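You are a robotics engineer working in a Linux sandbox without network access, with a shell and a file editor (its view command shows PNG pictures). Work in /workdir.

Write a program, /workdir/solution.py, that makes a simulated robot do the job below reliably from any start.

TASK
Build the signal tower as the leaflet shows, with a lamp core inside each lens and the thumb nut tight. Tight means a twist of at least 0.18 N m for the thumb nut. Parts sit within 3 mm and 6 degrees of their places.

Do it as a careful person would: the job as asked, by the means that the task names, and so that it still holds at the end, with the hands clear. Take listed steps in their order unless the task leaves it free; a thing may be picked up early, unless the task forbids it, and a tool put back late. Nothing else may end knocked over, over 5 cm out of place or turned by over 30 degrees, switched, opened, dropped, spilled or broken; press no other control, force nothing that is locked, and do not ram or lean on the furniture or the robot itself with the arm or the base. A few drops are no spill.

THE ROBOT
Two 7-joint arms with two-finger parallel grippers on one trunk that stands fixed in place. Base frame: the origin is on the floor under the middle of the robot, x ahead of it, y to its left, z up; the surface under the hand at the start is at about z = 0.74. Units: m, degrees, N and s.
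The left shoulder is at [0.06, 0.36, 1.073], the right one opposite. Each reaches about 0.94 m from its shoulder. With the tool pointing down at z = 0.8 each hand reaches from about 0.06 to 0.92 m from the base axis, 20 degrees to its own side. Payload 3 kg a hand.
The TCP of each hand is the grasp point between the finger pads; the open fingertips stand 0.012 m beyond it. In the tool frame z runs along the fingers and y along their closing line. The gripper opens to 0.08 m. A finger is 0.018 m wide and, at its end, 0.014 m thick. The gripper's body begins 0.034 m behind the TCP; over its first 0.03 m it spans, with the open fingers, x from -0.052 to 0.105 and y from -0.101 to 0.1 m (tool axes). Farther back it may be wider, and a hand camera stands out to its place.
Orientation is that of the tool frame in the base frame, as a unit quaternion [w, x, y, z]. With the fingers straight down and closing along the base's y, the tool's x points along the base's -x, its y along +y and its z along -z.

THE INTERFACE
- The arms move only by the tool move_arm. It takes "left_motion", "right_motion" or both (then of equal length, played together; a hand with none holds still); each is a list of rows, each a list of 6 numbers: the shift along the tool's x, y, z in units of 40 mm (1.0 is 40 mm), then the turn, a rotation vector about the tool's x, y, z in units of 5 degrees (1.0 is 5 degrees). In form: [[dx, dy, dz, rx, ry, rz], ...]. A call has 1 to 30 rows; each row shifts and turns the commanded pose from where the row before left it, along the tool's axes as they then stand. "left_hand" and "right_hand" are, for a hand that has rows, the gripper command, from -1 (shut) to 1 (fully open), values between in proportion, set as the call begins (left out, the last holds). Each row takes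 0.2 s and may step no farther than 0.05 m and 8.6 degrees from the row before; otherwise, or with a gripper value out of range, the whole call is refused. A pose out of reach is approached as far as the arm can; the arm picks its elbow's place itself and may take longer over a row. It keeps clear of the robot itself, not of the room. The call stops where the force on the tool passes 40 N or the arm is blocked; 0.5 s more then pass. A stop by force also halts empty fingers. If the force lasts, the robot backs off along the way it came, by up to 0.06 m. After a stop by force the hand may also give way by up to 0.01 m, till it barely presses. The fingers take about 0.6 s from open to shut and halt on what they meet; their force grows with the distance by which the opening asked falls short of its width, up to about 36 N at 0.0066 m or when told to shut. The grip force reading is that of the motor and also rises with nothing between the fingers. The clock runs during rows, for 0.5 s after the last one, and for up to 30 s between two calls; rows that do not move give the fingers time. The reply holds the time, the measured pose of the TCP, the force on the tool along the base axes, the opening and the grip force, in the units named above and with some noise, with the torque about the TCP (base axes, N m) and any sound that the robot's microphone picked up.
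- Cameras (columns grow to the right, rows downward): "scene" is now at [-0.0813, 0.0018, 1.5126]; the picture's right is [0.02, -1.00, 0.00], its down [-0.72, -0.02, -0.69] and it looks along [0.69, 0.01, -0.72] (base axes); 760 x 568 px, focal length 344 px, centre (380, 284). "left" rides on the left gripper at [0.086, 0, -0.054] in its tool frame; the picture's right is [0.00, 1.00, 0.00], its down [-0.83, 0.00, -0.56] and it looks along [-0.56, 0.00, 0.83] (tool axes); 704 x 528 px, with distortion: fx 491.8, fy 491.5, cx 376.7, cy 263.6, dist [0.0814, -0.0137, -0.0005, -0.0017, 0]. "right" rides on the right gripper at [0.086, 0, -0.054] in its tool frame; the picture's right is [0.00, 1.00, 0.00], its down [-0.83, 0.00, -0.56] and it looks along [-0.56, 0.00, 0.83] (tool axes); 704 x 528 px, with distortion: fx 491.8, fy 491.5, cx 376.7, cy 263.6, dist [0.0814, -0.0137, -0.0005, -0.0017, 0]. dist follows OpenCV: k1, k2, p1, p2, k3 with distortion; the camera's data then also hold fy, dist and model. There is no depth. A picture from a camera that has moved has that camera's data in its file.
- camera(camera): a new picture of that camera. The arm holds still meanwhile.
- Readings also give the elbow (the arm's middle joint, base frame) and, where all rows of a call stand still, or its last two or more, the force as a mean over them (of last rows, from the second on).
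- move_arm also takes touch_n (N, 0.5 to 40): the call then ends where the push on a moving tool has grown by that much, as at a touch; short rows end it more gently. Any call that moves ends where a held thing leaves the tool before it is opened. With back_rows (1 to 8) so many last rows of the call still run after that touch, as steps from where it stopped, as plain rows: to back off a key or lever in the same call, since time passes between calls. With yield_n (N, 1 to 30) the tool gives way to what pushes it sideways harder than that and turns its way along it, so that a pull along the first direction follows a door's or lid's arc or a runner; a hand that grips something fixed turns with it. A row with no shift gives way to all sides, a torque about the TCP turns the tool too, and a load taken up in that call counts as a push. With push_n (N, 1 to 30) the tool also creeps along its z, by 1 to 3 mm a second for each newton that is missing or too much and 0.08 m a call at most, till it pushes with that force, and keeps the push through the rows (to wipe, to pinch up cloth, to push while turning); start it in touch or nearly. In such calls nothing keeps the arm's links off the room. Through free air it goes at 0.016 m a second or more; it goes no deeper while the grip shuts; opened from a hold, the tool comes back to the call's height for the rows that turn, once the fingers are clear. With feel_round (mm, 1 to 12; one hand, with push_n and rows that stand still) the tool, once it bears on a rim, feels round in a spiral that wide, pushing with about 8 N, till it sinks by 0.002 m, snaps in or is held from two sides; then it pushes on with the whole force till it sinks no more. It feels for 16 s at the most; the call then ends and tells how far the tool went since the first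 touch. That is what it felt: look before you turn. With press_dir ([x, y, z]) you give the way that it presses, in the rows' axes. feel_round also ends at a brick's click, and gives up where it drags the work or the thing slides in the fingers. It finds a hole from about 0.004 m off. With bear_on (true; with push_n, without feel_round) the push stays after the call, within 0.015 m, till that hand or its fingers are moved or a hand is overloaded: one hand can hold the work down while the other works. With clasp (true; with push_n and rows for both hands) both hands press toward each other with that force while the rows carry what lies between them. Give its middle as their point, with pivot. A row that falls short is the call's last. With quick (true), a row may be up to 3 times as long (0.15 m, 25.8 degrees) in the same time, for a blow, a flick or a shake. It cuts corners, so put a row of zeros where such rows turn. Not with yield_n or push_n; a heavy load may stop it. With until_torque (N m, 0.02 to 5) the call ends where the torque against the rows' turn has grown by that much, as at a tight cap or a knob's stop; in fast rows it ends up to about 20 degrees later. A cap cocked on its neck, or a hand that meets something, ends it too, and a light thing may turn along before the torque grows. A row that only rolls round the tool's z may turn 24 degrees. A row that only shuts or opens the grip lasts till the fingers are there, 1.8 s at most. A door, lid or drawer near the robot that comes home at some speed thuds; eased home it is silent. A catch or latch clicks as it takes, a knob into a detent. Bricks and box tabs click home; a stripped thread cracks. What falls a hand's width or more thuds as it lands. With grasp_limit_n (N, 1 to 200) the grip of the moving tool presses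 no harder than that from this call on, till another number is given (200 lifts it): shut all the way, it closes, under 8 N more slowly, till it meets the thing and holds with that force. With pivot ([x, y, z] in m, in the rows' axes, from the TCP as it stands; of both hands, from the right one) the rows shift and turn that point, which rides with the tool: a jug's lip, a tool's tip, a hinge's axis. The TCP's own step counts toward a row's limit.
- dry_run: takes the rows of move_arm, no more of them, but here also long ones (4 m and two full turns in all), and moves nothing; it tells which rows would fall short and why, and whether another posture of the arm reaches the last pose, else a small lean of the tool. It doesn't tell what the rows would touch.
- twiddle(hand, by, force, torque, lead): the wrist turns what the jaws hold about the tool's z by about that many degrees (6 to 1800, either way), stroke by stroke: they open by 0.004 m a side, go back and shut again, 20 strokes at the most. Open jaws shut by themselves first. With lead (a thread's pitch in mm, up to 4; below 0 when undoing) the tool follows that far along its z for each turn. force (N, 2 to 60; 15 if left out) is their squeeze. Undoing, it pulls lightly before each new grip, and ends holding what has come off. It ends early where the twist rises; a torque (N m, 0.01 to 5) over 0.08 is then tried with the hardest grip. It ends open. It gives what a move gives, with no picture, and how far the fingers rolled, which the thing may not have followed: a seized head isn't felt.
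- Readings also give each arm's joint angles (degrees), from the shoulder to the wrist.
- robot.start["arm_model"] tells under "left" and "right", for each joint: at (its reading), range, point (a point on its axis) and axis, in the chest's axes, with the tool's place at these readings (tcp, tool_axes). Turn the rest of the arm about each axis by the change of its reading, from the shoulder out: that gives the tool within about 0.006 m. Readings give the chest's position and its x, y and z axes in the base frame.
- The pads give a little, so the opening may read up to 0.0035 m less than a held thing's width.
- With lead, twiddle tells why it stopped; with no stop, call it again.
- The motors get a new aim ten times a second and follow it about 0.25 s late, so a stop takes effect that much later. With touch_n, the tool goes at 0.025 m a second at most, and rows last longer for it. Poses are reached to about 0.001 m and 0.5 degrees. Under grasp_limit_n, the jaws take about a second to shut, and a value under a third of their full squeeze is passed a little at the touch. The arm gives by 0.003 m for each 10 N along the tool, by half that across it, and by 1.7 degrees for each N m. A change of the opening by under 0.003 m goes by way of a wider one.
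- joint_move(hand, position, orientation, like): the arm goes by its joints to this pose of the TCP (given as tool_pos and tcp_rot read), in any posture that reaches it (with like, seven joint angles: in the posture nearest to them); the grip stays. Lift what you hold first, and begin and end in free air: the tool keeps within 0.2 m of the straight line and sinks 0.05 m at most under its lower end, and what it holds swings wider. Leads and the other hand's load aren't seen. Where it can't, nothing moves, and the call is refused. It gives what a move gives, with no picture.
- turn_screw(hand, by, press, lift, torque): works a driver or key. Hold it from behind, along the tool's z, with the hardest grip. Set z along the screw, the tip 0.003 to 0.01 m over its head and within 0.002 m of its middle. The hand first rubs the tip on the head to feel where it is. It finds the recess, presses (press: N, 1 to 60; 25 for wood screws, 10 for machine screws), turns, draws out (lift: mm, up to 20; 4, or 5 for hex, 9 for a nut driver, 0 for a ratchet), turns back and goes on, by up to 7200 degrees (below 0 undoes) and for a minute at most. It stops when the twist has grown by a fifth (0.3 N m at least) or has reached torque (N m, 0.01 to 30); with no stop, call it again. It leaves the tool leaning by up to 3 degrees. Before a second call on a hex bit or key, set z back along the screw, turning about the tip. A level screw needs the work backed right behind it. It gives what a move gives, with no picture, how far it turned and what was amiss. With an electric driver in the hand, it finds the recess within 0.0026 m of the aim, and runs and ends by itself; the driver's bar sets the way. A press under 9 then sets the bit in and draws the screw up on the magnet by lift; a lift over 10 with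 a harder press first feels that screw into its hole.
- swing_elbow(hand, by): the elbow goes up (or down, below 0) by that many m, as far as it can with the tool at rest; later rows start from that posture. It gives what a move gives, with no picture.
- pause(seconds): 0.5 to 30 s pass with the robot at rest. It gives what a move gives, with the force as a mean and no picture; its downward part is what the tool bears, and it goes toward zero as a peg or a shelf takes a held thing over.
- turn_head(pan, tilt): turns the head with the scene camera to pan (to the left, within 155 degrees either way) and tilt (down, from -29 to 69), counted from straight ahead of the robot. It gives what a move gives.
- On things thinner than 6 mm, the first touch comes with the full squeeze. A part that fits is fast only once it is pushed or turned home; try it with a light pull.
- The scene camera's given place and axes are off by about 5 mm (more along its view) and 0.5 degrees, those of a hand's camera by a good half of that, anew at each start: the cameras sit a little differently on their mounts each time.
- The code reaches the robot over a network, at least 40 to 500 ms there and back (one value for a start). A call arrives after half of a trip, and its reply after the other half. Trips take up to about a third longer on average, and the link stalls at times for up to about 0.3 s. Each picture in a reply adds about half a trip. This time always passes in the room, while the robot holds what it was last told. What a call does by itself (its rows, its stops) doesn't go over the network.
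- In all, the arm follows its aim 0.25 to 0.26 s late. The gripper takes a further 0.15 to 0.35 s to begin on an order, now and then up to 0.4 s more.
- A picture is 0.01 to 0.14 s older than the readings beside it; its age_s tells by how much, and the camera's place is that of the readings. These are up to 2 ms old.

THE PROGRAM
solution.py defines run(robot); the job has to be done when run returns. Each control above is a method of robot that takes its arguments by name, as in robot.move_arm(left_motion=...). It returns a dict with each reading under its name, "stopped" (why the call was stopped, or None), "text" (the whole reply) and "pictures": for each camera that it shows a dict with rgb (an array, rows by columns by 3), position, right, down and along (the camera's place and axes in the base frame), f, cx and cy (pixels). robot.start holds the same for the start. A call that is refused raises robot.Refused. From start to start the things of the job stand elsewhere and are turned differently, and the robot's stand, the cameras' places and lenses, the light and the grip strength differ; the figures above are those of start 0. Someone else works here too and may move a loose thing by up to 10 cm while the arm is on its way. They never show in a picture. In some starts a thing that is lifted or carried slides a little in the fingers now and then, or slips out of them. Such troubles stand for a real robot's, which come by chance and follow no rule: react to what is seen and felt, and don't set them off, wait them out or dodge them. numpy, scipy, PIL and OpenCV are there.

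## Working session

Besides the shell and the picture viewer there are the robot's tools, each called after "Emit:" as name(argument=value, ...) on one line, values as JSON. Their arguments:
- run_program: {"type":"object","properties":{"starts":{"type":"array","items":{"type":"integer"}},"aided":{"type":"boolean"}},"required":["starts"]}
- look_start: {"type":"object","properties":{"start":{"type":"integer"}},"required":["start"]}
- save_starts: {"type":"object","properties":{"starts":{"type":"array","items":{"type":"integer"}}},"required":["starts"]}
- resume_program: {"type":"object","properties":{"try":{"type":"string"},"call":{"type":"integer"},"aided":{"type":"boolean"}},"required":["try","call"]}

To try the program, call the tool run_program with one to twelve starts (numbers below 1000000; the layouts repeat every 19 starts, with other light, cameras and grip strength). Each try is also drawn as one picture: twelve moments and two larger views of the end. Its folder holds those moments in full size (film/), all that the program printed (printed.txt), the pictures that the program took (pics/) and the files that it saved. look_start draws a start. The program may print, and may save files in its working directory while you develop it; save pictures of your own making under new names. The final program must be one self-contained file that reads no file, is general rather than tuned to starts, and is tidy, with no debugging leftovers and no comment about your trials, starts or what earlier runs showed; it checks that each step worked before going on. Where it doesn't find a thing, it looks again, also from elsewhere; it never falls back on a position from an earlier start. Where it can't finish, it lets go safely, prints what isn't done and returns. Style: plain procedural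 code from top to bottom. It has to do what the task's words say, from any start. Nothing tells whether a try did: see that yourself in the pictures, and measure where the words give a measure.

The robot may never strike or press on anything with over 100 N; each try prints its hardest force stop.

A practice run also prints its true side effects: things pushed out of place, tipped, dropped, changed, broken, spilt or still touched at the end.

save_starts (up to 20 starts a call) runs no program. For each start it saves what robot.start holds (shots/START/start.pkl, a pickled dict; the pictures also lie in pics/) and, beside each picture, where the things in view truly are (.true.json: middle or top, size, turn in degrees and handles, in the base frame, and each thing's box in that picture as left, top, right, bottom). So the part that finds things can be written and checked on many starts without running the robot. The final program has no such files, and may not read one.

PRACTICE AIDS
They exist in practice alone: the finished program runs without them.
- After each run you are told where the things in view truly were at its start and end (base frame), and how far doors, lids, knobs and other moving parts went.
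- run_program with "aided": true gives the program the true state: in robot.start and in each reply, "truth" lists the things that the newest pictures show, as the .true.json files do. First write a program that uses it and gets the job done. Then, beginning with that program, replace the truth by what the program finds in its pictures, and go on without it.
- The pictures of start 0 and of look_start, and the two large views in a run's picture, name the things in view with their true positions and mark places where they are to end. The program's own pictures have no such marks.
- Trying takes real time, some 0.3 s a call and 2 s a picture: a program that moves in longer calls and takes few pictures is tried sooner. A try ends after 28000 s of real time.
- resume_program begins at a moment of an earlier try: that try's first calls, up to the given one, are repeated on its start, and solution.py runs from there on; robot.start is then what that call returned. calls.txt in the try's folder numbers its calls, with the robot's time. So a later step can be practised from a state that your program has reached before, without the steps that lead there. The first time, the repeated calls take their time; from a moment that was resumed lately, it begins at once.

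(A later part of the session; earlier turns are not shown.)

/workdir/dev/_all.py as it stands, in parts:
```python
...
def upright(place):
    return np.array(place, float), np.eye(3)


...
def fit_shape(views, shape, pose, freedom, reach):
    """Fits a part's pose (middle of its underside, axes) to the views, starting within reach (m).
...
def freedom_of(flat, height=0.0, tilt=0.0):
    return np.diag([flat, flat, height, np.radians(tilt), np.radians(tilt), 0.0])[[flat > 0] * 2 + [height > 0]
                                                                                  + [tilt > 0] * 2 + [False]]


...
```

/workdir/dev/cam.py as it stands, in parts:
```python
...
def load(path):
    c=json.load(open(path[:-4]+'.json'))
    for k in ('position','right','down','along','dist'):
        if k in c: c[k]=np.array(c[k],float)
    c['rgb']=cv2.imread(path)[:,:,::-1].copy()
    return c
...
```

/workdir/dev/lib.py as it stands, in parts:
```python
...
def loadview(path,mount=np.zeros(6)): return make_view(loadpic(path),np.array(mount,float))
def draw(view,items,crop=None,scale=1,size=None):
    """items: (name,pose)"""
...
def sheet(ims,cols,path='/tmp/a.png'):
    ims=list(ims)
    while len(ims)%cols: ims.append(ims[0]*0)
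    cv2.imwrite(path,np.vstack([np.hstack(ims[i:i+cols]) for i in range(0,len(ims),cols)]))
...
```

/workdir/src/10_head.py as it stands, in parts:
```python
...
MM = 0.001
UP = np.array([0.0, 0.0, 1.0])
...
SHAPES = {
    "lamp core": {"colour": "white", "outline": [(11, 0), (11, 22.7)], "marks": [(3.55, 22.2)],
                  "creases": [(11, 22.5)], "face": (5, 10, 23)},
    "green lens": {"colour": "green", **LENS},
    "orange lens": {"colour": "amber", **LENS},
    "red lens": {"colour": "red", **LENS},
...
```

```bash
cd /workdir && cat src/50_work.py src/90_run.py dev/trace.py dev/resume.py dev/lib.py
```

```text
# ---------------------------------------------------------------- taking a part and putting it down

def height_of(job, hand):
    return tool_pose(job, hand)[0][2]


def close_on(job, hand, name, place):
    """Grips the upright part that stands between the fingers, and notes how it lies in the hand."""
    gap = set_grip(job, hand, 0)
    if not -0.004 < gap - size_of(name)[0] < 0.002:
        raise Trouble("the %s is not properly between the fingers" % name)
    at, axes = tool_pose(job, hand)
    job["held"] = {"name": name, "hand": hand, "pose": (axes.T @ (place - at) * [1, 0, 1], axes.T)}


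def pick(job, plan, name):
    """Takes a last look at a loose part and grips it. Returns False if it proves to be the other kind of disc."""
    hand, part = plan["hand"], plan["part"]
    place, axes = grip_pose(name, part["place"], plan["heading"], plan["lean"])
    travel(job, hand, place + 0.045 * UP, axes, opening=opening_for(name), deeper=0.045)
    view = look(job, hand)
    kinds = [kind for kind in ("divider disc", "top cover") if kind != name and name in ("divider disc", "top cover")]
    fits = {kind: fit_shape([view], SHAPES[kind], upright(part["place"]), freedom_of(0.005, 0.0007), 0.007)
            for kind in [name] + kinds}
    kind = max(fits, key=lambda kind: fits[kind][1])
    (seen, _), score = fits[kind]
    trace(job, "last look", {"moved": (seen - part["place"]) / MM, "scores": [round(f[1], 2) for f in fits.values()]})  #D
    if score < 0.6:
        raise Trouble("the %s is no longer where it was" % name)
    if kind != name:
        part.update(name=kind, scores={kind: score})
        return False
    shift = (seen - part["place"] + reading_offset(job, hand, view)) * [1, 1, 0]
    settle(job, hand, place + shift + 0.04 * UP, axes, 0.003, 1)
    if not follow(job, hand, [(place + shift + 0.002 * UP, axes)], touch_n=5):
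        raise Trouble("the hand met something beside the %s" % name)
    settle(job, hand, place + shift, axes, 0.5 * MM if name == "thumb nut" else 1.2 * MM, 3)
    close_on(job, hand, name, part["place"] + shift)
    job["loose"] = [other for other in job["loose"] if other is not part]
    return True


def measure_held(job, view):
    """Measures anew how the part lies in the hand, where it may have slid or tipped."""
    held, (at, axes) = job["held"], view["tool"]
    shape = SHAPES[held["name"]]
    shape = {**shape, "colour": None if shape["colour"] in ("white", "grey") else shape["colour"]}
    start = at + axes @ held["pose"][0], axes @ held["pose"][1]
    up, across = start[1][:, 2], axes[:, 1]
    ways = np.zeros((4, 6))
    ways[:3, :3] = np.cross(across, up), across, up
    ways[3] = np.concatenate([np.cross(across, start[0] - at), across])
    pose, score = fit_shape([view], shape, start, ways * np.array([[2], [1], [1], [25]]) * MM, 0.003)
    trace(job, "in hand", {"score": score, "shift": axes.T @ (pose[0] - start[0]) / MM, "tilt": np.degrees(Rotation.from_matrix(pose[1] @ start[1].T).as_rotvec() @ across)})  #D
    if score < 0.7:
        guesses = [shifted(start, np.array([ahead * MM, 0, rise * MM, np.radians(tilt)]) @ ways)
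                   for ahead, rise, tilt in [(0, 0, 0), (0, -4, 0), (0, -8, 0), (4, 0, 0), (-4, 0, 0), (4, -4, 0),
                                             (-4, -4, 0), (0, 0, 12), (0, 0, -12), (0, -4, 15), (0, -4, -15)]]
        fits = [fit_shape([view], shape, guess, ways * np.array([[4], [1], [4], [150]]) * MM, 0.003) for guess in guesses]
        pose, score = max([(pose, score + 0.05)] + fits, key=lambda fit: fit[1])
        trace(job, "in hand wide", {"score": score, "shift": axes.T @ (pose[0] - start[0]) / MM, "tilt": np.degrees(Rotation.from_matrix(pose[1] @ start[1].T).as_rotvec() @ across)})  #D
    if score < 0.45:
        raise Trouble("the %s lies oddly in the hand" % held["name"])
    held["pose"] = axes.T @ (pose[0] - at), axes.T @ pose[1]


def holding_pose(job, heading, place):
    """The tool's pose, at this heading, that holds the part upright with its underside at a place."""
    offset, axes = job["held"]["pose"]
    axes = tool_axes(heading, np.degrees(np.arctan2(axes[0, 2], -axes[2, 2])))
    return place - axes @ offset, axes


def put_down(job, heading, spot):
    """Stands the held part on a free spot of the table."""
    name, hand = job["held"]["name"], job["held"]["hand"]
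    travel(job, hand, *holding_pose(job, heading, spot + 0.035 * UP), deeper=0.035)
    measure_held(job, look(job, hand))
    follow(job, hand, [holding_pose(job, heading, spot - 0.004 * UP)], touch_n=3)
    set_grip(job, hand, opening_for(name))
    job["loose"].append({"name": name, "place": spot, "scores": {name: 1.0}})


def fetch(job, name, seat):
    """Takes a part of this kind into a hand that can bring it to the rod; returns the heading to use there."""
    for _ in range(6):
        plan = plan_for(job, name, seat)
        if plan is None:
            break
        trace(job, "plan " + name, {**plan, "at": plan["part"]["place"]})  #D
        if pick(job, plan, name):
            if "spot" not in plan:
                return plan["goal heading"]
            put_down(job, plan["goal heading"], plan["spot"])
    raise Trouble("no %s was found where a hand can take it" % name)


# ---------------------------------------------------------------- work at the rod

def sight_rod(job, hand, view, hiding=()):
    """The rod's foot as this view shows it."""
    foot, stack = job["foot"][hand], ([(25.5, 36), (25.5, job["stack"] / MM)], upright(job["foot"][hand]))
    spread, values = np.array([0.5, 0.5, 0.3]) * MM, np.zeros(3)
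    for reach in 4, 2:
        found = match_tower(view, foot + values * spread, reach, hiding=[stack, *hiding])
        values = solve(lambda x: np.concatenate([misfit(view, upright(foot + x * spread), pairs) for pairs in found]),
                       0.3 * np.concatenate([pairs["weight"] for pairs in found]), values, 0.6)
    trace(job, "rod", {"shift": values * spread / MM, "points": [int((p["weight"] > 0.3).sum()) for p in found], "agree": [round(float(agreement(view, upright(foot + values * spread), p)), 2) for p in found]})  #D
    return foot + values * spread


def line_up(job, heading, clear, deeper=0.0):
    """Holds the part over the rod and measures both; returns the rod's foot in the terms of the readings."""
    held = job["held"]
    hand = held["hand"]
    travel(job, hand, *holding_pose(job, heading, job["foot"][hand] + (ROD_TOP + clear) * UP), deeper=deeper)
    view = look(job, hand)
    measure_held(job, view)
    at, axes = view["tool"]
    body = SHAPES[held["name"]]["outline"], (at + axes @ held["pose"][0], axes @ held["pose"][1])
    hiding = [] if held["name"].endswith("lens") else [body]
    return sight_rod(job, hand, view, hiding) + reading_offset(job, hand, view)


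def underside(job):
    """The height of the held part's underside over the table."""
    at, axes = tool_pose(job, job["held"]["hand"])
    return (at + axes @ job["held"]["pose"][0])[2] - job["table"]


def thread_part(job, heading, seat):
    """Slips the held part over the rod, takes it down as far as the hand can go and lets it slide home."""
    name, hand = job["held"]["name"], job["held"]["hand"]
    for nudge in (0, 0), (0, 0), (1.3, 0), (-1.3, 0), (0, 1.3), (0, -1.3):
        foot = line_up(job, heading, 0.032) + turn("z", heading) @ np.append(nudge, 0) * MM
        place, axes = holding_pose(job, heading, foot + (ROD_TOP + 0.003) * UP)
        settle(job, hand, place, axes, 0.45 * MM, 5)
        lowest = max(foot[2] + ROD_TOP - 0.029, holding_pose(job, heading, foot + (seat - 0.002) * UP)[0][2])
        follow(job, hand, [(np.append(place[:2], lowest), axes)], touch_n=6)
        if underside(job) < ROD_TOP - 0.006:
            set_grip(job, hand, opening_for(name))
            return
    raise Trouble("the %s would not go over the rod" % name)


def seat_lens(job, heading, seat):
    """Lowers the held lens round the rod and its lamp core until it stands."""
    name, hand = job["held"]["name"], job["held"]["hand"]
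    foot = line_up(job, heading, 0.022, ROD_TOP + 0.022 - seat)
    back = -0.005 * turn("z", heading)[:, 0]
    settle(job, hand, *holding_pose(job, heading, foot + back + (ROD_TOP + 0.005) * UP), 0.0015, 2)
    if not follow(job, hand, [holding_pose(job, heading, foot + back + (seat + 0.008) * UP)], touch_n=5):
        raise Trouble("the %s met something on its way down" % name)
    view = look(job, hand)
    measure_held(job, view)
    foot = sight_rod(job, hand, view) + reading_offset(job, hand, view)
    settle(job, hand, *holding_pose(job, heading, foot + (seat + 0.006) * UP), 0.6 * MM)
    follow(job, hand, [holding_pose(job, heading, foot + (seat - 0.004) * UP)], touch_n=3)
    trace(job, "lens down", {"over seat": (underside(job) - seat) / MM})  #D
    set_grip(job, hand, opening_for(name))
    shift_by(job, hand, 1.6 * back)


def check_seat(job, hand, name, seat):
    """Looks whether a part is home; returns its pose and whether it is."""
    shift_by(job, hand, UP * max(0.0, job["table"] + seat + size_of(name)[1] + 0.03 - height_of(job, hand)))
    view = look(job, hand)
    job["stack"] = max(job["stack"], seat + size_of(name)[1])
    home = sight_rod(job, hand, view) + seat * UP
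    shape = SHAPES[name]
    shape = {**shape, "colour": None if shape["colour"] in ("white", "grey") else shape["colour"]}
    freedom = freedom_of(0.003, 0.001, 2) if name.endswith("lens") else freedom_of(0.0005, 0.003, 2)
    pose, score = fit_shape([view], shape, upright(home), freedom, 0.003)
    tilt = np.degrees(np.arccos(min(1.0, pose[1][2, 2])))
    trace(job, "seat", {"score": score, "off": (pose[0] - home) / MM, "tilt": tilt})  #D
    return pose, score > 0.5 and np.linalg.norm(pose[0] - home) < 0.002 and tilt < 4


def screw_nut(job, heading, seat):
    hand = job["held"]["hand"]
    foot = line_up(job, heading, 0.025)
    place, axes = holding_pose(job, heading, foot + (ROD_TOP + 0.003) * UP)
    settle(job, hand, place, axes, 0.35 * MM, 6)
    follow(job, hand, [(place - 0.008 * UP, axes)], touch_n=3)
    trace(job, "nut down", {"over tip": (underside(job) - ROD_TOP) / MM})  #D
    look(job, hand)  #D
    job["held"] = None
    for _ in range(6):
        reply = command(job, "twiddle", hand=hand, by=1800, force=12, torque=NUT_TORQUE, lead=1)
        look(job, hand)  #D
        if reply["stopped"]:
            break


# ---------------------------------------------------------------- the job

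def add_part(job, name, seat):
    heading = fetch(job, name, seat)
    hand = job["held"]["hand"]
    if name == "thumb nut":
        screw_nut(job, heading, seat)
    elif name.endswith("lens"):
        seat_lens(job, heading, seat)
    else:
        thread_part(job, heading, seat)
    check_seat(job, hand, name, seat)


def new_job(robot):
    return {"robot": robot, "now": robot.start, "arm_model": robot.start["arm_model"],
            "chest": np.array(robot.start["chest position"]), "mount": {hand: np.zeros(6) for hand in HANDS},
            "foot": {}, "table": TABLE_Z, "tower": None, "stack": 0.04, "loose": [], "surroundings": np.zeros((0, 3)),
            "out": set(), "held": None}


def build(job, first):
    for index, (name, seat) in list(enumerate(STEPS))[first:]:
        checkpoint(job, index)  #D
        for attempt in range(3):
            try:
                add_part(job, name, seat)
                break
            except Trouble as trouble:
                print("Trouble:", trouble)
                if job["held"]:
                    return
                survey(job, [view for _, view in overview(job, attempt)], sorted(dict(STEPS[index:])))
    for hand in job["out"].copy():
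        park(job, hand)


def run(robot):
    job = new_job(robot)
    views = find_base(job)
    for hand in HANDS:
        calibrate(job, hand, [view for owner, view in views if owner == hand])
    survey(job, [remount(view, job["mount"][hand]) for hand, view in views], sorted(dict(STEPS)))
    build(job, 0)


def trace(job, what, data):
    now = job["now"]
    if what in ("move_arm", "twiddle", "pause", "joint_move", "swing_elbow"):
        hands = [h for h in HANDS if h + "_motion" in data or data.get("hand") == h] or list(job["out"])[:1] or ["left"]
        h = hands[0]; p, R = tool_pose(job, h)
        extra = {k: (round(v, 3) if isinstance(v, float) else v) for k, v in data.items() if not k.endswith("motion")}
        heard = [l for l in now["text"].split("\n") if not l.startswith(("left joints", "right joints", "left_", "right_", "time", "chest", "head", "stopped"))]
        print("  %6.1f %s %s n=%d p=%s hd=%.0f ln=%.1f gap=%.1f F=%s T=%s q=%s %s %s %s" % (now["time"], what[:4], h[0], len(data.get(h + "_motion", [])), np.round(p * 1000, 1).tolist(),
              np.degrees(np.arctan2(R[0, 1], -R[1, 1])), np.degrees(np.arctan2(R[2, 0], -R[2, 2])), now[h + "_finger_gap"] * 1000, now[h + "_contact_force"], now[h + "_torque"][2],
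              np.round(now[h + "_joint angles"]).astype(int).tolist(), extra or "", ("STOP " + now["stopped"][:110]) if now["stopped"] else "", heard or ""))
    else:
        print("%6.1f %s %s" % (now["time"], what.upper(), " ".join("%s=%s" % (k, np.round(v, 3).tolist() if isinstance(v, (np.ndarray, float)) else v) for k, v in data.items() if k != "part")))


def checkpoint(job, index):
    import pickle
    print("===== step", index, STEPS[index][0])
    pickle.dump({k: v for k, v in job.items() if k not in ("robot", "now")}, open("job%02d.pkl" % index, "wb"))
# resume.py RUN STEP [extra.py]  -> builds solution.py that continues at that step; prints the call number
import sys,base64,zlib,re,subprocess
run,step=sys.argv[1],int(sys.argv[2])
blob=base64.b64encode(zlib.compress(open(f'/workdir/runs/{run}/job{step:02d}.pkl','rb').read())).decode()
extra=open(sys.argv[3]).read() if len(sys.argv)>3 else 'def resumed(job):\n    build(job, %d)\n'%step
open('/tmp/res.py','w').write(f'''
def run(robot):
    import pickle, zlib, base64
    job = new_job(robot); job.update(pickle.loads(zlib.decompress(base64.b64decode("{blob}"))))
    resumed(job)
'''+extra)
subprocess.run(['/workdir/dev/build.sh','dev','/tmp/res.py'])
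L=open(f'/workdir/runs/{run}/printed.txt').read().split('===== step %d '%step)[0].strip().split('\n')
print(L[-3:]); t=float(L[-1].split()[0])
for l in open(f'/workdir/runs/{run}/calls.txt'):
    w=l.split()
    if w and w[0].isdigit() and t-1<float(w[1])<t+6: print(l.strip())
import os; os.environ['OPENBLAS_NUM_THREADS']='1'; os.environ['OMP_NUM_THREADS']='1'
import glob, json, pickle, time, sys, os
_src=''.join(open(f).read() for f in sorted(glob.glob('/workdir/src/[0-9]*.py')))
exec(compile(_src,'/workdir/dev/_all.py','exec')); open('/workdir/dev/_all.py','w').write(_src)
def trace(job,w,d): pass
cv2.setNumThreads(1); np.set_printoptions(precision=4,suppress=True,linewidth=170)
def loadpic(path):
    c=json.load(open(path[:-4]+'.json')); c['rgb']=cv2.imread(path)[:,:,::-1].copy(); return c
def loadview(path,mount=np.zeros(6)): return make_view(loadpic(path),np.array(mount,float))
def draw(view,items,crop=None,scale=1,size=None):
    """items: (name,pose)"""
    im=np.clip(view['rgb'],0,255); im=(255*(im/255)**0.75).astype(np.uint8)
    x0=y0=0
    if crop is not None:
        uv=project(view,items[0][1][0]+items[0][1][1][:,2]*0.012); r=int(crop*492/np.linalg.norm(items[0][1][0]-view['at']))
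        x0,y0=int(uv[0])-r,int(uv[1])-r
        im=cv2.warpAffine(im,np.float32([[1,0,-x0],[0,1,-y0]]),(2*r,2*r)); scale=size/(2*r)
    im=cv2.resize(im,None,fx=scale,fy=scale,interpolation=cv2.INTER_CUBIC) if size is None else cv2.resize(im,(size,size),interpolation=cv2.INTER_CUBIC)
    for name,pose in items:
        for pr in match_shape(view,SHAPES[name],pose,2.5):
            uv=project(view,pose[0]+pr['points']@pose[1].T); e=misfit(view,pose,pr)
            for p,d,w in zip(uv,e,pr['weight']):
                q=((p-[x0,y0]+0.5)*scale-0.5)
                cv2.circle(im,(int(q[0]*16),int(q[1]*16)),14,(255,255,0) if abs(d)<1.2 and w>0.3 else (255,0,255),-1,cv2.LINE_AA,4)
    return im[::-1,::-1,::-1].copy()
def sheet(ims,cols,path='/tmp/a.png'):
    ims=list(ims)
    while len(ims)%cols: ims.append(ims[0]*0)
    cv2.imwrite(path,np.vstack([np.hstack(ims[i:i+cols]) for i in range(0,len(ims),cols)]))
def caption(im,t):
    for i,l in enumerate(str(t).split('\n')): cv2.putText(im,l,(3,12+13*i),0,0.4,(0,255,255),1)
    return im
def plan_map(job,scale=900):
    c=obstacles(job); c=c[np.argsort(c[:,2])]; im=np.full((int(0.8*scale),int(1.4*scale),3),255,np.uint8)
    px=lambda p:(int((job['tower'][1]+0.7-p[1])*scale),int((job['tower'][0]+0.45-p[0])*scale))
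    for p in job['spots']: cv2.circle(im,px(p),2,(200,200,200),-1)
    lut=cv2.applyColorMap(np.arange(256,dtype=np.uint8)[None],cv2.COLORMAP_TURBO)[0]
    for p in c: cv2.circle(im,px(p),max(1,scale//250),lut[int(np.clip((p[2]-0.74)/0.3,0,1)*255)].tolist(),-1)
    return im
```

```bash
cd /workdir && ls runs runs/008_start0 runs/008_start0/pics runs/008_start0/film && cat runs/008_start0/printed.txt | cut -c1-420
```

```text
runs:
002_start0
003_start0
004_start0
006_start0
007_start0
008_start0

runs/008_start0:
calls.txt
film
film.png
job10.pkl
pics
printed.txt
solution.py

runs/008_start0/film:
00_0s.png
01_32s.png
02_60s.png
03_95s.png
04_125s.png
05_166s.png
06_213s.png
07_265s.png
08_333s.png
09_390s.png
10_487s.png
11_712s.png

runs/008_start0/pics:
253_left.json
253_left.png
256_left.json
256_left.png
258_right.json
258_right.png
261_left.json
261_left.png
263_right.json
263_right.png
268_right.json
268_right.png
278_right.json
278_right.png
286_right.json
286_right.png
289_right.json
289_right.png
292_right.json
292_right.png
295_right.json
295_right.png
297_right.json
297_right.png
   455.6 move l n=16 p=[457.2, 460.4, 1080.8] hd=-180 ln=0.1 gap=68.1 F=[0.3, -0.1, -0.9] T=0.01 q=[17, -28, -29, 142, -14, 64, -2]   
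   457.9 move l n=7 p=[470.9, 283.8, 1112.1] hd=180 ln=0.0 gap=80.1 F=[0.3, 0.7, -1.0] T=-0.02 q=[27, -25, -14, 138, -7, 67, 16] {'left_hand': 1.0}  
   461.0 move r n=7 p=[470.0, -172.3, 1107.6] hd=180 ln=0.1 gap=80.0 F=[0.5, -0.2, -0.9] T=0.0 q=[16, -18, 8, 133, 2, 66, 23] {'right_hand': 1.0}  
   464.0 move l n=7 p=[621.4, 287.2, 1108.4] hd=-180 ln=15.1 gap=80.1 F=[-0.5, -0.5, -0.6] T=-0.02 q=[23, 12, -18, 96, 5, 88, 4] {'left_hand': 1.0}  
   467.0 move r n=7 p=[621.5, -172.9, 1111.0] hd=-180 ln=14.9 gap=80.0 F=[0.3, -1.1, 0.2] T=-0.01 q=[13, 16, 4, 90, 3, 89, 17] {'right_hand': 1.0}  
 467.0 STOCK name=thumb nut place=[0.749, 0.005, 0.738] seen={'thumb nut': [0.93, 0.92, 0.84]}
===== step 10 thumb nut
 467.0 PLAN THUMB NUT cost=274.553 hand=right lean=0 heading=180 goal heading=260 at=[0.749, 0.005, 0.74]
   472.9 move l n=8 p=[458.8, 459.6, 1080.0] hd=-180 ln=0.0 gap=80.1 F=[0.3, 0.0, -0.3] T=-0.03 q=[13, -27, -25, 142, -12, 63, -4]   
   476.4 move r n=9 p=[747.5, 7.4, 980.0] hd=180 ln=0.1 gap=42.8 F=[0.4, 1.1, -1.4] T=0.01 q=[26, 52, 5, 53, -4, 76, 30] {'right_hand': 0.08}  
   478.9 join r n=0 p=[747.7, 7.1, 979.9] hd=180 ln=0.2 gap=42.8 F=[0.0, 0.1, 0.5] T=0.01 q=[6, 62, 50, 50, -42, 83, 42] {'hand': 'right', 'position': [0.7475, 0.0074, 0.98], 'orientation': [-0.001, 0.001, 1.0, 0.0], 'like': [5.181695883684672, 61.34810164064646, 50.0, 50.73721066349543, -42.64063537053426, 82.39473341226487, 42.05990508677519]}  
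   481.4 move r n=7 p=[750.2, 7.1, 802.5] hd=180 ln=-0.3 gap=42.8 F=[-0.7, 0.2, 0.2] T=0.01 q=[6, 74, 45, 54, -47, 67, 44]   
 481.4 LAST LOOK moved=[0.345, -0.876, -0.257] scores=[0.88]
   483.4 move r n=2 p=[749.1, 3.7, 794.8] hd=180 ln=-0.3 gap=42.8 F=[0.5, 0.3, 0.1] T=0.0 q=[5, 74, 44, 55, -48, 66, 44]   
 483.4 SETTLED tries=1 left=[1.021, 0.382, 0.725]
   486.0 move r n=2 p=[747.9, 3.5, 757.4] hd=180 ln=0.3 gap=42.8 F=[0.7, -0.3, -0.3] T=0.0 q=[7, 78, 43, 51, -47, 65, 43] {'touch_n': 5}  
   487.2 move r n=2 p=[749.7, 4.7, 755.5] hd=180 ln=0.3 gap=42.8 F=[-1.2, -0.2, -0.2] T=-0.01 q=[8, 79, 43, 50, -47, 65, 43]   
   488.6 move r n=2 p=[750.9, 3.4, 754.5] hd=180 ln=0.3 gap=42.8 F=[0.3, -0.4, -0.1] T=-0.01 q=[8, 79, 43, 49, -47, 65, 42]   
   489.8 move r n=2 p=[750.9, 3.8, 755.8] hd=180 ln=0.3 gap=42.8 F=[-0.1, 0.6, 0.9] T=-0.02 q=[8, 79, 43, 49, -47, 65, 42]   
 489.8 SETTLED tries=3 left=[-0.779, 0.282, -0.275]
   491.9 move r n=1 p=[750.7, 3.8, 755.6] hd=180 ln=0.3 gap=25.8 F=[-0.6, -1.7, 1.2] T=0.03 q=[8, 79, 43, 49, -47, 65, 42] {'grasp_limit_n': 20.0, 'right_hand': -1.0}  
   496.9 move r n=20 p=[648.0, 75.2, 979.9] hd=-100 ln=-0.1 gap=25.8 F=[-0.3, -1.1, -0.6] T=0.03 q=[-2, 56, 62, 74, -49, 77, -21]   
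   498.4 move r n=3 p=[648.0, 76.7, 970.2] hd=-100 ln=0.6 gap=25.8 F=[0.5, -0.4, -0.5] T=0.0 q=[-1, 57, 62, 73, -49, 78, -22]   
 498.4 IN HAND score=0.865 shift=[0.422, 0.089, -0.469] tilt=0.715
 498.4 ROD shift=[0.017, 0.012, -0.025] points=[69, 0, 0] agree=[0.72, 0.0, 0.0]
   500.6 move r n=3 p=[647.6, 74.8, 948.1] hd=-100 ln=-0.2 gap=25.8 F=[-0.5, 0.6, 0.9] T=0.01 q=[-2, 58, 61, 76, -50, 74, -21]   
   501.9 move r n=2 p=[648.4, 74.9, 948.7] hd=-100 ln=-0.2 gap=25.8 F=[0.3, -0.4, -1.0] T=-0.01 q=[-2, 58, 61, 75, -50, 75, -21]   
   503.2 move r n=2 p=[647.2, 76.0, 948.7] hd=-100 ln=-0.2 gap=25.8 F=[0.3, -0.2, -1.5] T=0.01 q=[-2, 58, 61, 75, -50, 74, -21]   
   504.5 move r n=2 p=[649.1, 76.1, 948.8] hd=-100 ln=-0.2 gap=25.8 F=[0.2, -0.5, -0.8] T=-0.03 q=[-2, 58, 60, 75, -50, 75, -21]   
   505.8 move r n=2 p=[648.0, 75.9, 949.1] hd=-100 ln=-0.2 gap=25.8 F=[0.5, -0.1, -0.4] T=0.02 q=[-2, 58, 61, 75, -50, 75, -21]   
   507.0 move r n=2 p=[647.9, 76.4, 949.4] hd=-100 ln=-0.2 gap=25.8 F=[-0.3, -0.3, -0.9] T=0.04 q=[-2, 59, 62, 75, -51, 75, -20]   
 507.0 SETTLED tries=6 left=[0.124, -0.793, -0.698]
   508.5 move r n=2 p=[648.1, 75.7, 943.6] hd=-100 ln=-0.2 gap=25.8 F=[-0.1, 0.8, -0.1] T=-0.01 q=[-2, 59, 62, 75, -51, 74, -20] {'touch_n': 3} STOP stopped in row 2 (right hand): the force on the tool changed by as much as was asked; the commanded pose now l 
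 508.5 NUT DOWN over tip=-1.538
   575.8 twid r n=0 p=[648.9, 74.8, 941.7] hd=129 ln=0.3 gap=40.7 F=[-0.2, -0.7, 0.3] T=0.04 q=[35, 40, 1, 78, -1, 61, 88] {'hand': 'right', 'by': 1800, 'force': 12, 'torque': 0.26, 'lead': 1}  ['fingers rolled: 1030.0', 'strokes: 7']
   643.4 twid r n=0 p=[647.9, 75.1, 939.5] hd=107 ln=0.8 gap=39.9 F=[-0.2, -0.4, 1.0] T=0.01 q=[41, 40, -6, 79, 6, 61, 106] {'hand': 'right', 'by': 1800, 'force': 12, 'torque': 0.26, 'lead': 1}  ['fingers rolled: 920.0', 'strokes: 6']
   704.2 twid r n=0 p=[647.8, 75.0, 939.1] hd=-104 ln=-0.4 gap=39.4 F=[0.2, 0.0, -0.3] T=0.0 q=[23, 42, 18, 79, -13, 61, -33] {'hand': 'right', 'by': 1800, 'force': 12, 'torque': 0.26, 'lead': 1} STOP the twist at the wrist rose to the torque asked for ['fingers rolled: 389.0', 'strokes: 6']
   706.2 move r n=2 p=[646.0, 74.5, 962.1] hd=-104 ln=-0.4 gap=39.4 F=[-0.1, 0.2, -0.3] T=-0.01 q=[23, 40, 18, 78, -13, 64, -33]   
 706.2 ROD shift=[0.085, 0.074, -0.013] points=[70, 0, 0] agree=[0.73, 0.0, 0.0]
 706.2 SEAT score=0.843 off=[0.173, 0.546, -0.202] tilt=0.792
   711.8 move r n=19 p=[463.5, -384.3, 1082.0] hd=-180 ln=-0.1 gap=39.4 F=[0.5, -0.3, -0.4] T=0.01 q=[-1, -26, -2, 143, -1, 62, -3]   
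```

View /workdir/runs/008_start0/film.png

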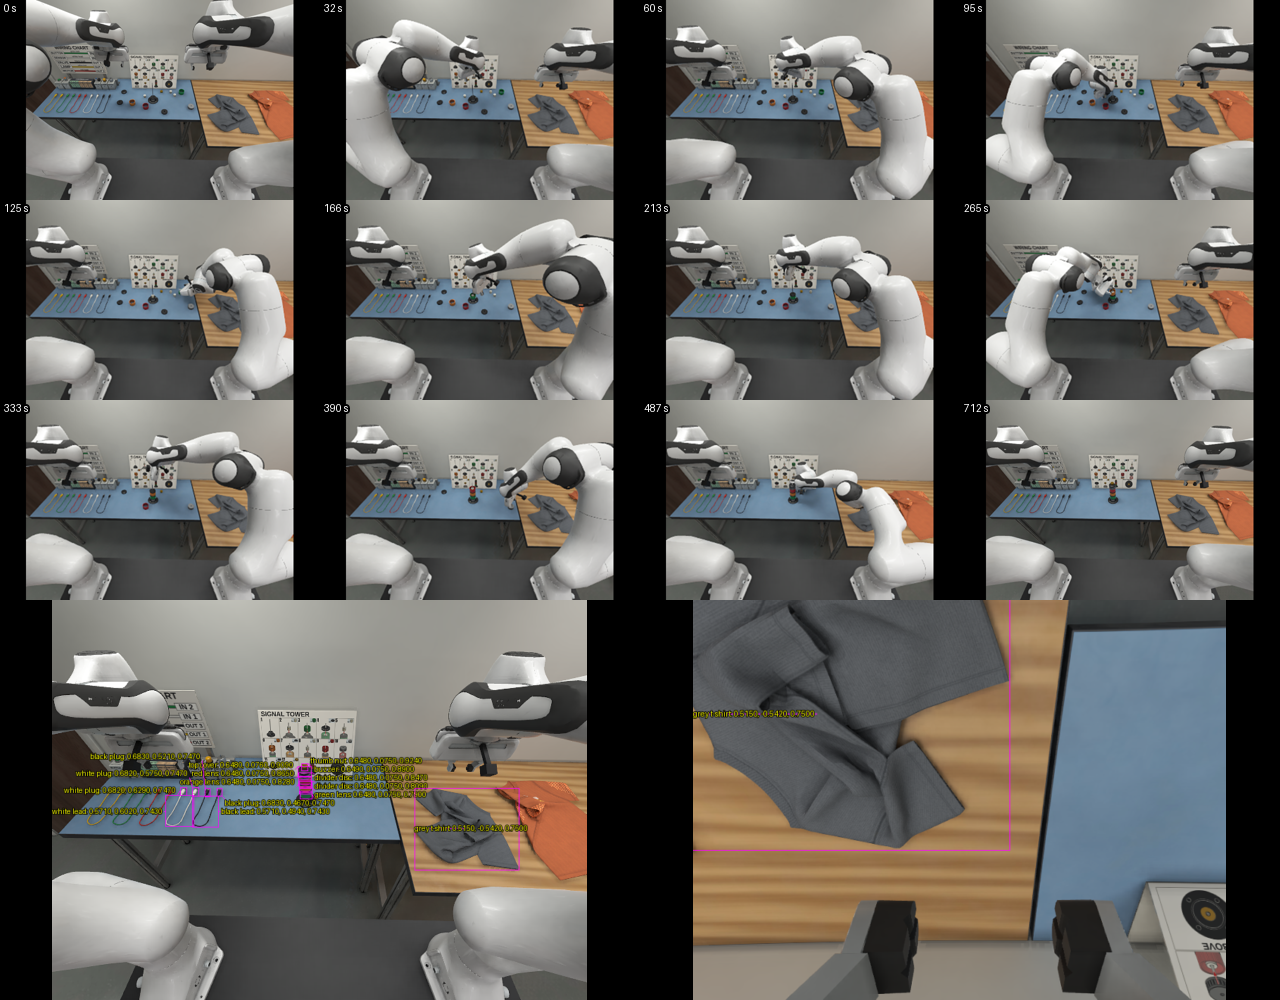

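```bash
cd /workdir && cat dev/mos.py && python dev/mos.py /tmp/a.png 3 0.7 1 runs/008_start0/pics/{278,286,289,292,295,297}_right.png && cat runs/008_start0/calls.txt | tail -20 | cut -c1-250
```

```text
import sys,cv2,numpy as np
# mos.py out cols scale rot files...
out,cols,sc,rot=sys.argv[1],int(sys.argv[2]),float(sys.argv[3]),int(sys.argv[4])
ims=[]
for f in sys.argv[5:]:
    im=cv2.imread(f)
    if rot and 'scene' not in f: im=im[::-1,::-1].copy()
    im=cv2.resize(im,(int(704*sc),int(528*sc)),interpolation=cv2.INTER_AREA if sc<1 else cv2.INTER_CUBIC)
    cv2.putText(im,f.split('/')[-1][:-4],(5,15),0,0.5,(0,255,255),1)
    ims.append(im)
while len(ims)%cols: ims.append(ims[0]*0)
cv2.imwrite(out,np.vstack([np.hstack(ims[i:i+cols]) for i in range(0,len(ims),cols)]))
237 496.9 s move_arm
238 498.4 s move_arm
239 498.8 s camera
240 500.6 s move_arm
241 501.9 s move_arm
242 503.2 s move_arm
243 504.5 s move_arm
244 505.8 s move_arm
245 507.0 s move_arm
246 508.5 s move_arm
247 508.9 s camera
248 575.8 s twiddle
249 576.2 s camera
250 643.4 s twiddle
251 643.7 s camera
252 704.2 s twiddle
253 704.6 s camera
254 706.2 s move_arm
255 706.6 s camera
256 711.8 s move_arm
```

View /tmp/a.png

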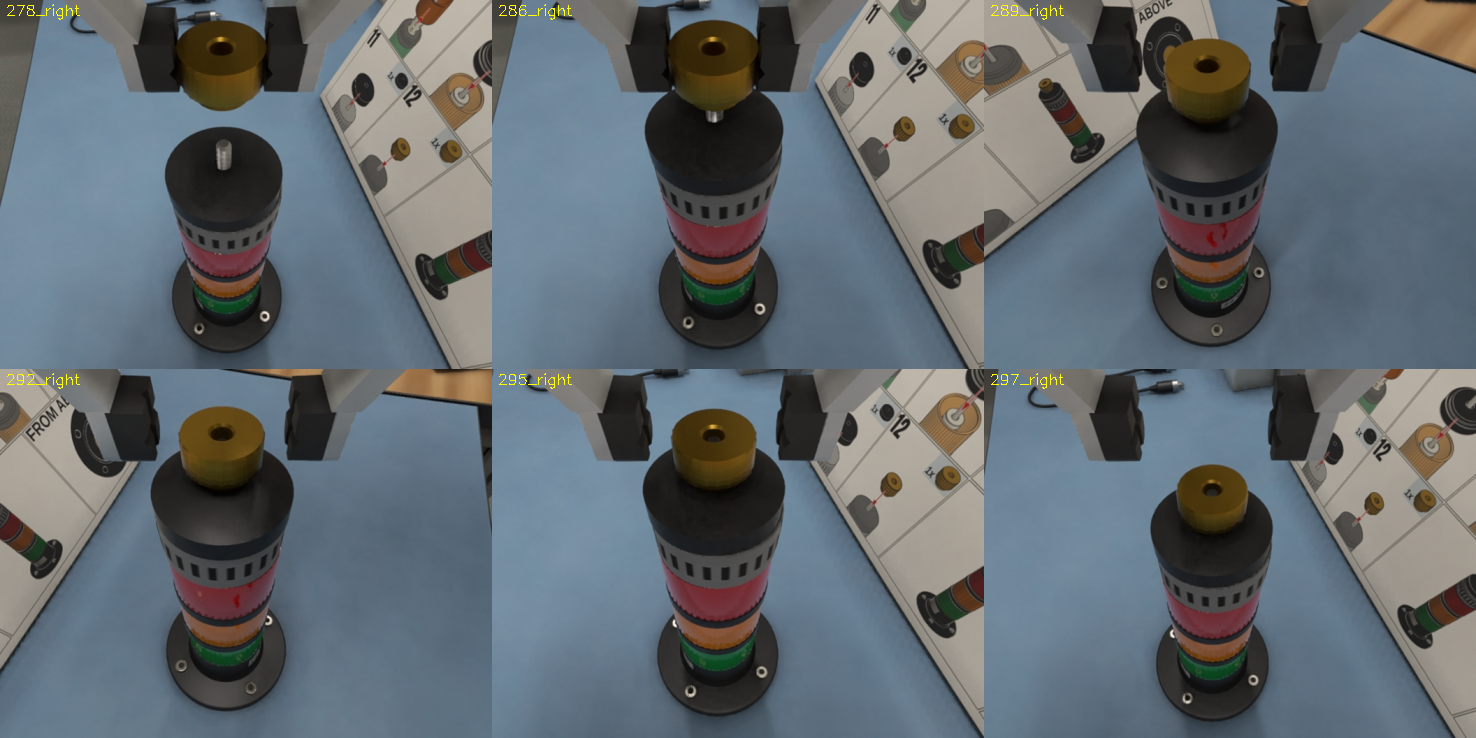

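```bash
cd /workdir && cat > /tmp/t.py <<'E'
exec(open('/workdir/dev/lib.py').read())
job=pickle.load(open('runs/008_start0/job10.pkl','rb'))
foot=job['foot']['right']; ims=[]
for n in (286,289,292,295,297):
    v=loadview(f'runs/008_start0/pics/{n}_right.png',job['mount']['right'])
    fits=[fit_shape([v],SHAPES['thumb nut'],upright(foot+UP*h),freedom_of(0.001,0.002,2),0.002) for h in np.arange(0.176,0.19,0.003)]
    pose,s=max(fits,key=lambda f:f[1])
    print(n,(pose[0]-foot)/MM,s,np.degrees(np.arccos(pose[1][2,2])),[round(f[1],2) for f in fits], (v['tool'][0]-foot)/MM)
    ims.append(draw(v,[('thumb nut',pose)],crop=0.03,size=300))
sheet(ims,5)
E
python /tmp/t.py
```

```text
286 [  0.2244  -0.539  188.224 ] 0.8486111111111111 0.20169680066959397 [0.2, 0.19, 0.21, 0.85, 0.85] [  0.4569   0.3509 203.5522]
289 [  0.3769  -0.261  180.2069] 0.8104166666666667 0.6293480316383036 [0.28, 0.81, 0.79, 0.33, 0.22] [  0.9866  -0.4109 201.7354]
292 [  0.4136  -0.7374 177.5624] 0.7430555555555556 0.4752029842385661 [0.46, 0.74, 0.27, 0.27, 0.16] [  0.2489  -0.2598 199.5346]
295 [  0.404    0.6099 175.7852] 0.7673611111111112 0.5680739204560322 [0.77, 0.77, 0.23, 0.18, 0.18] [  0.1375  -0.6223 198.7134]
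297 [  0.3488   0.9323 175.8168] 0.8520833333333334 0.5586589237950397 [0.85, 0.83, 0.37, 0.24, 0.24] [ -2.0058  -0.4114 222.0132]
```

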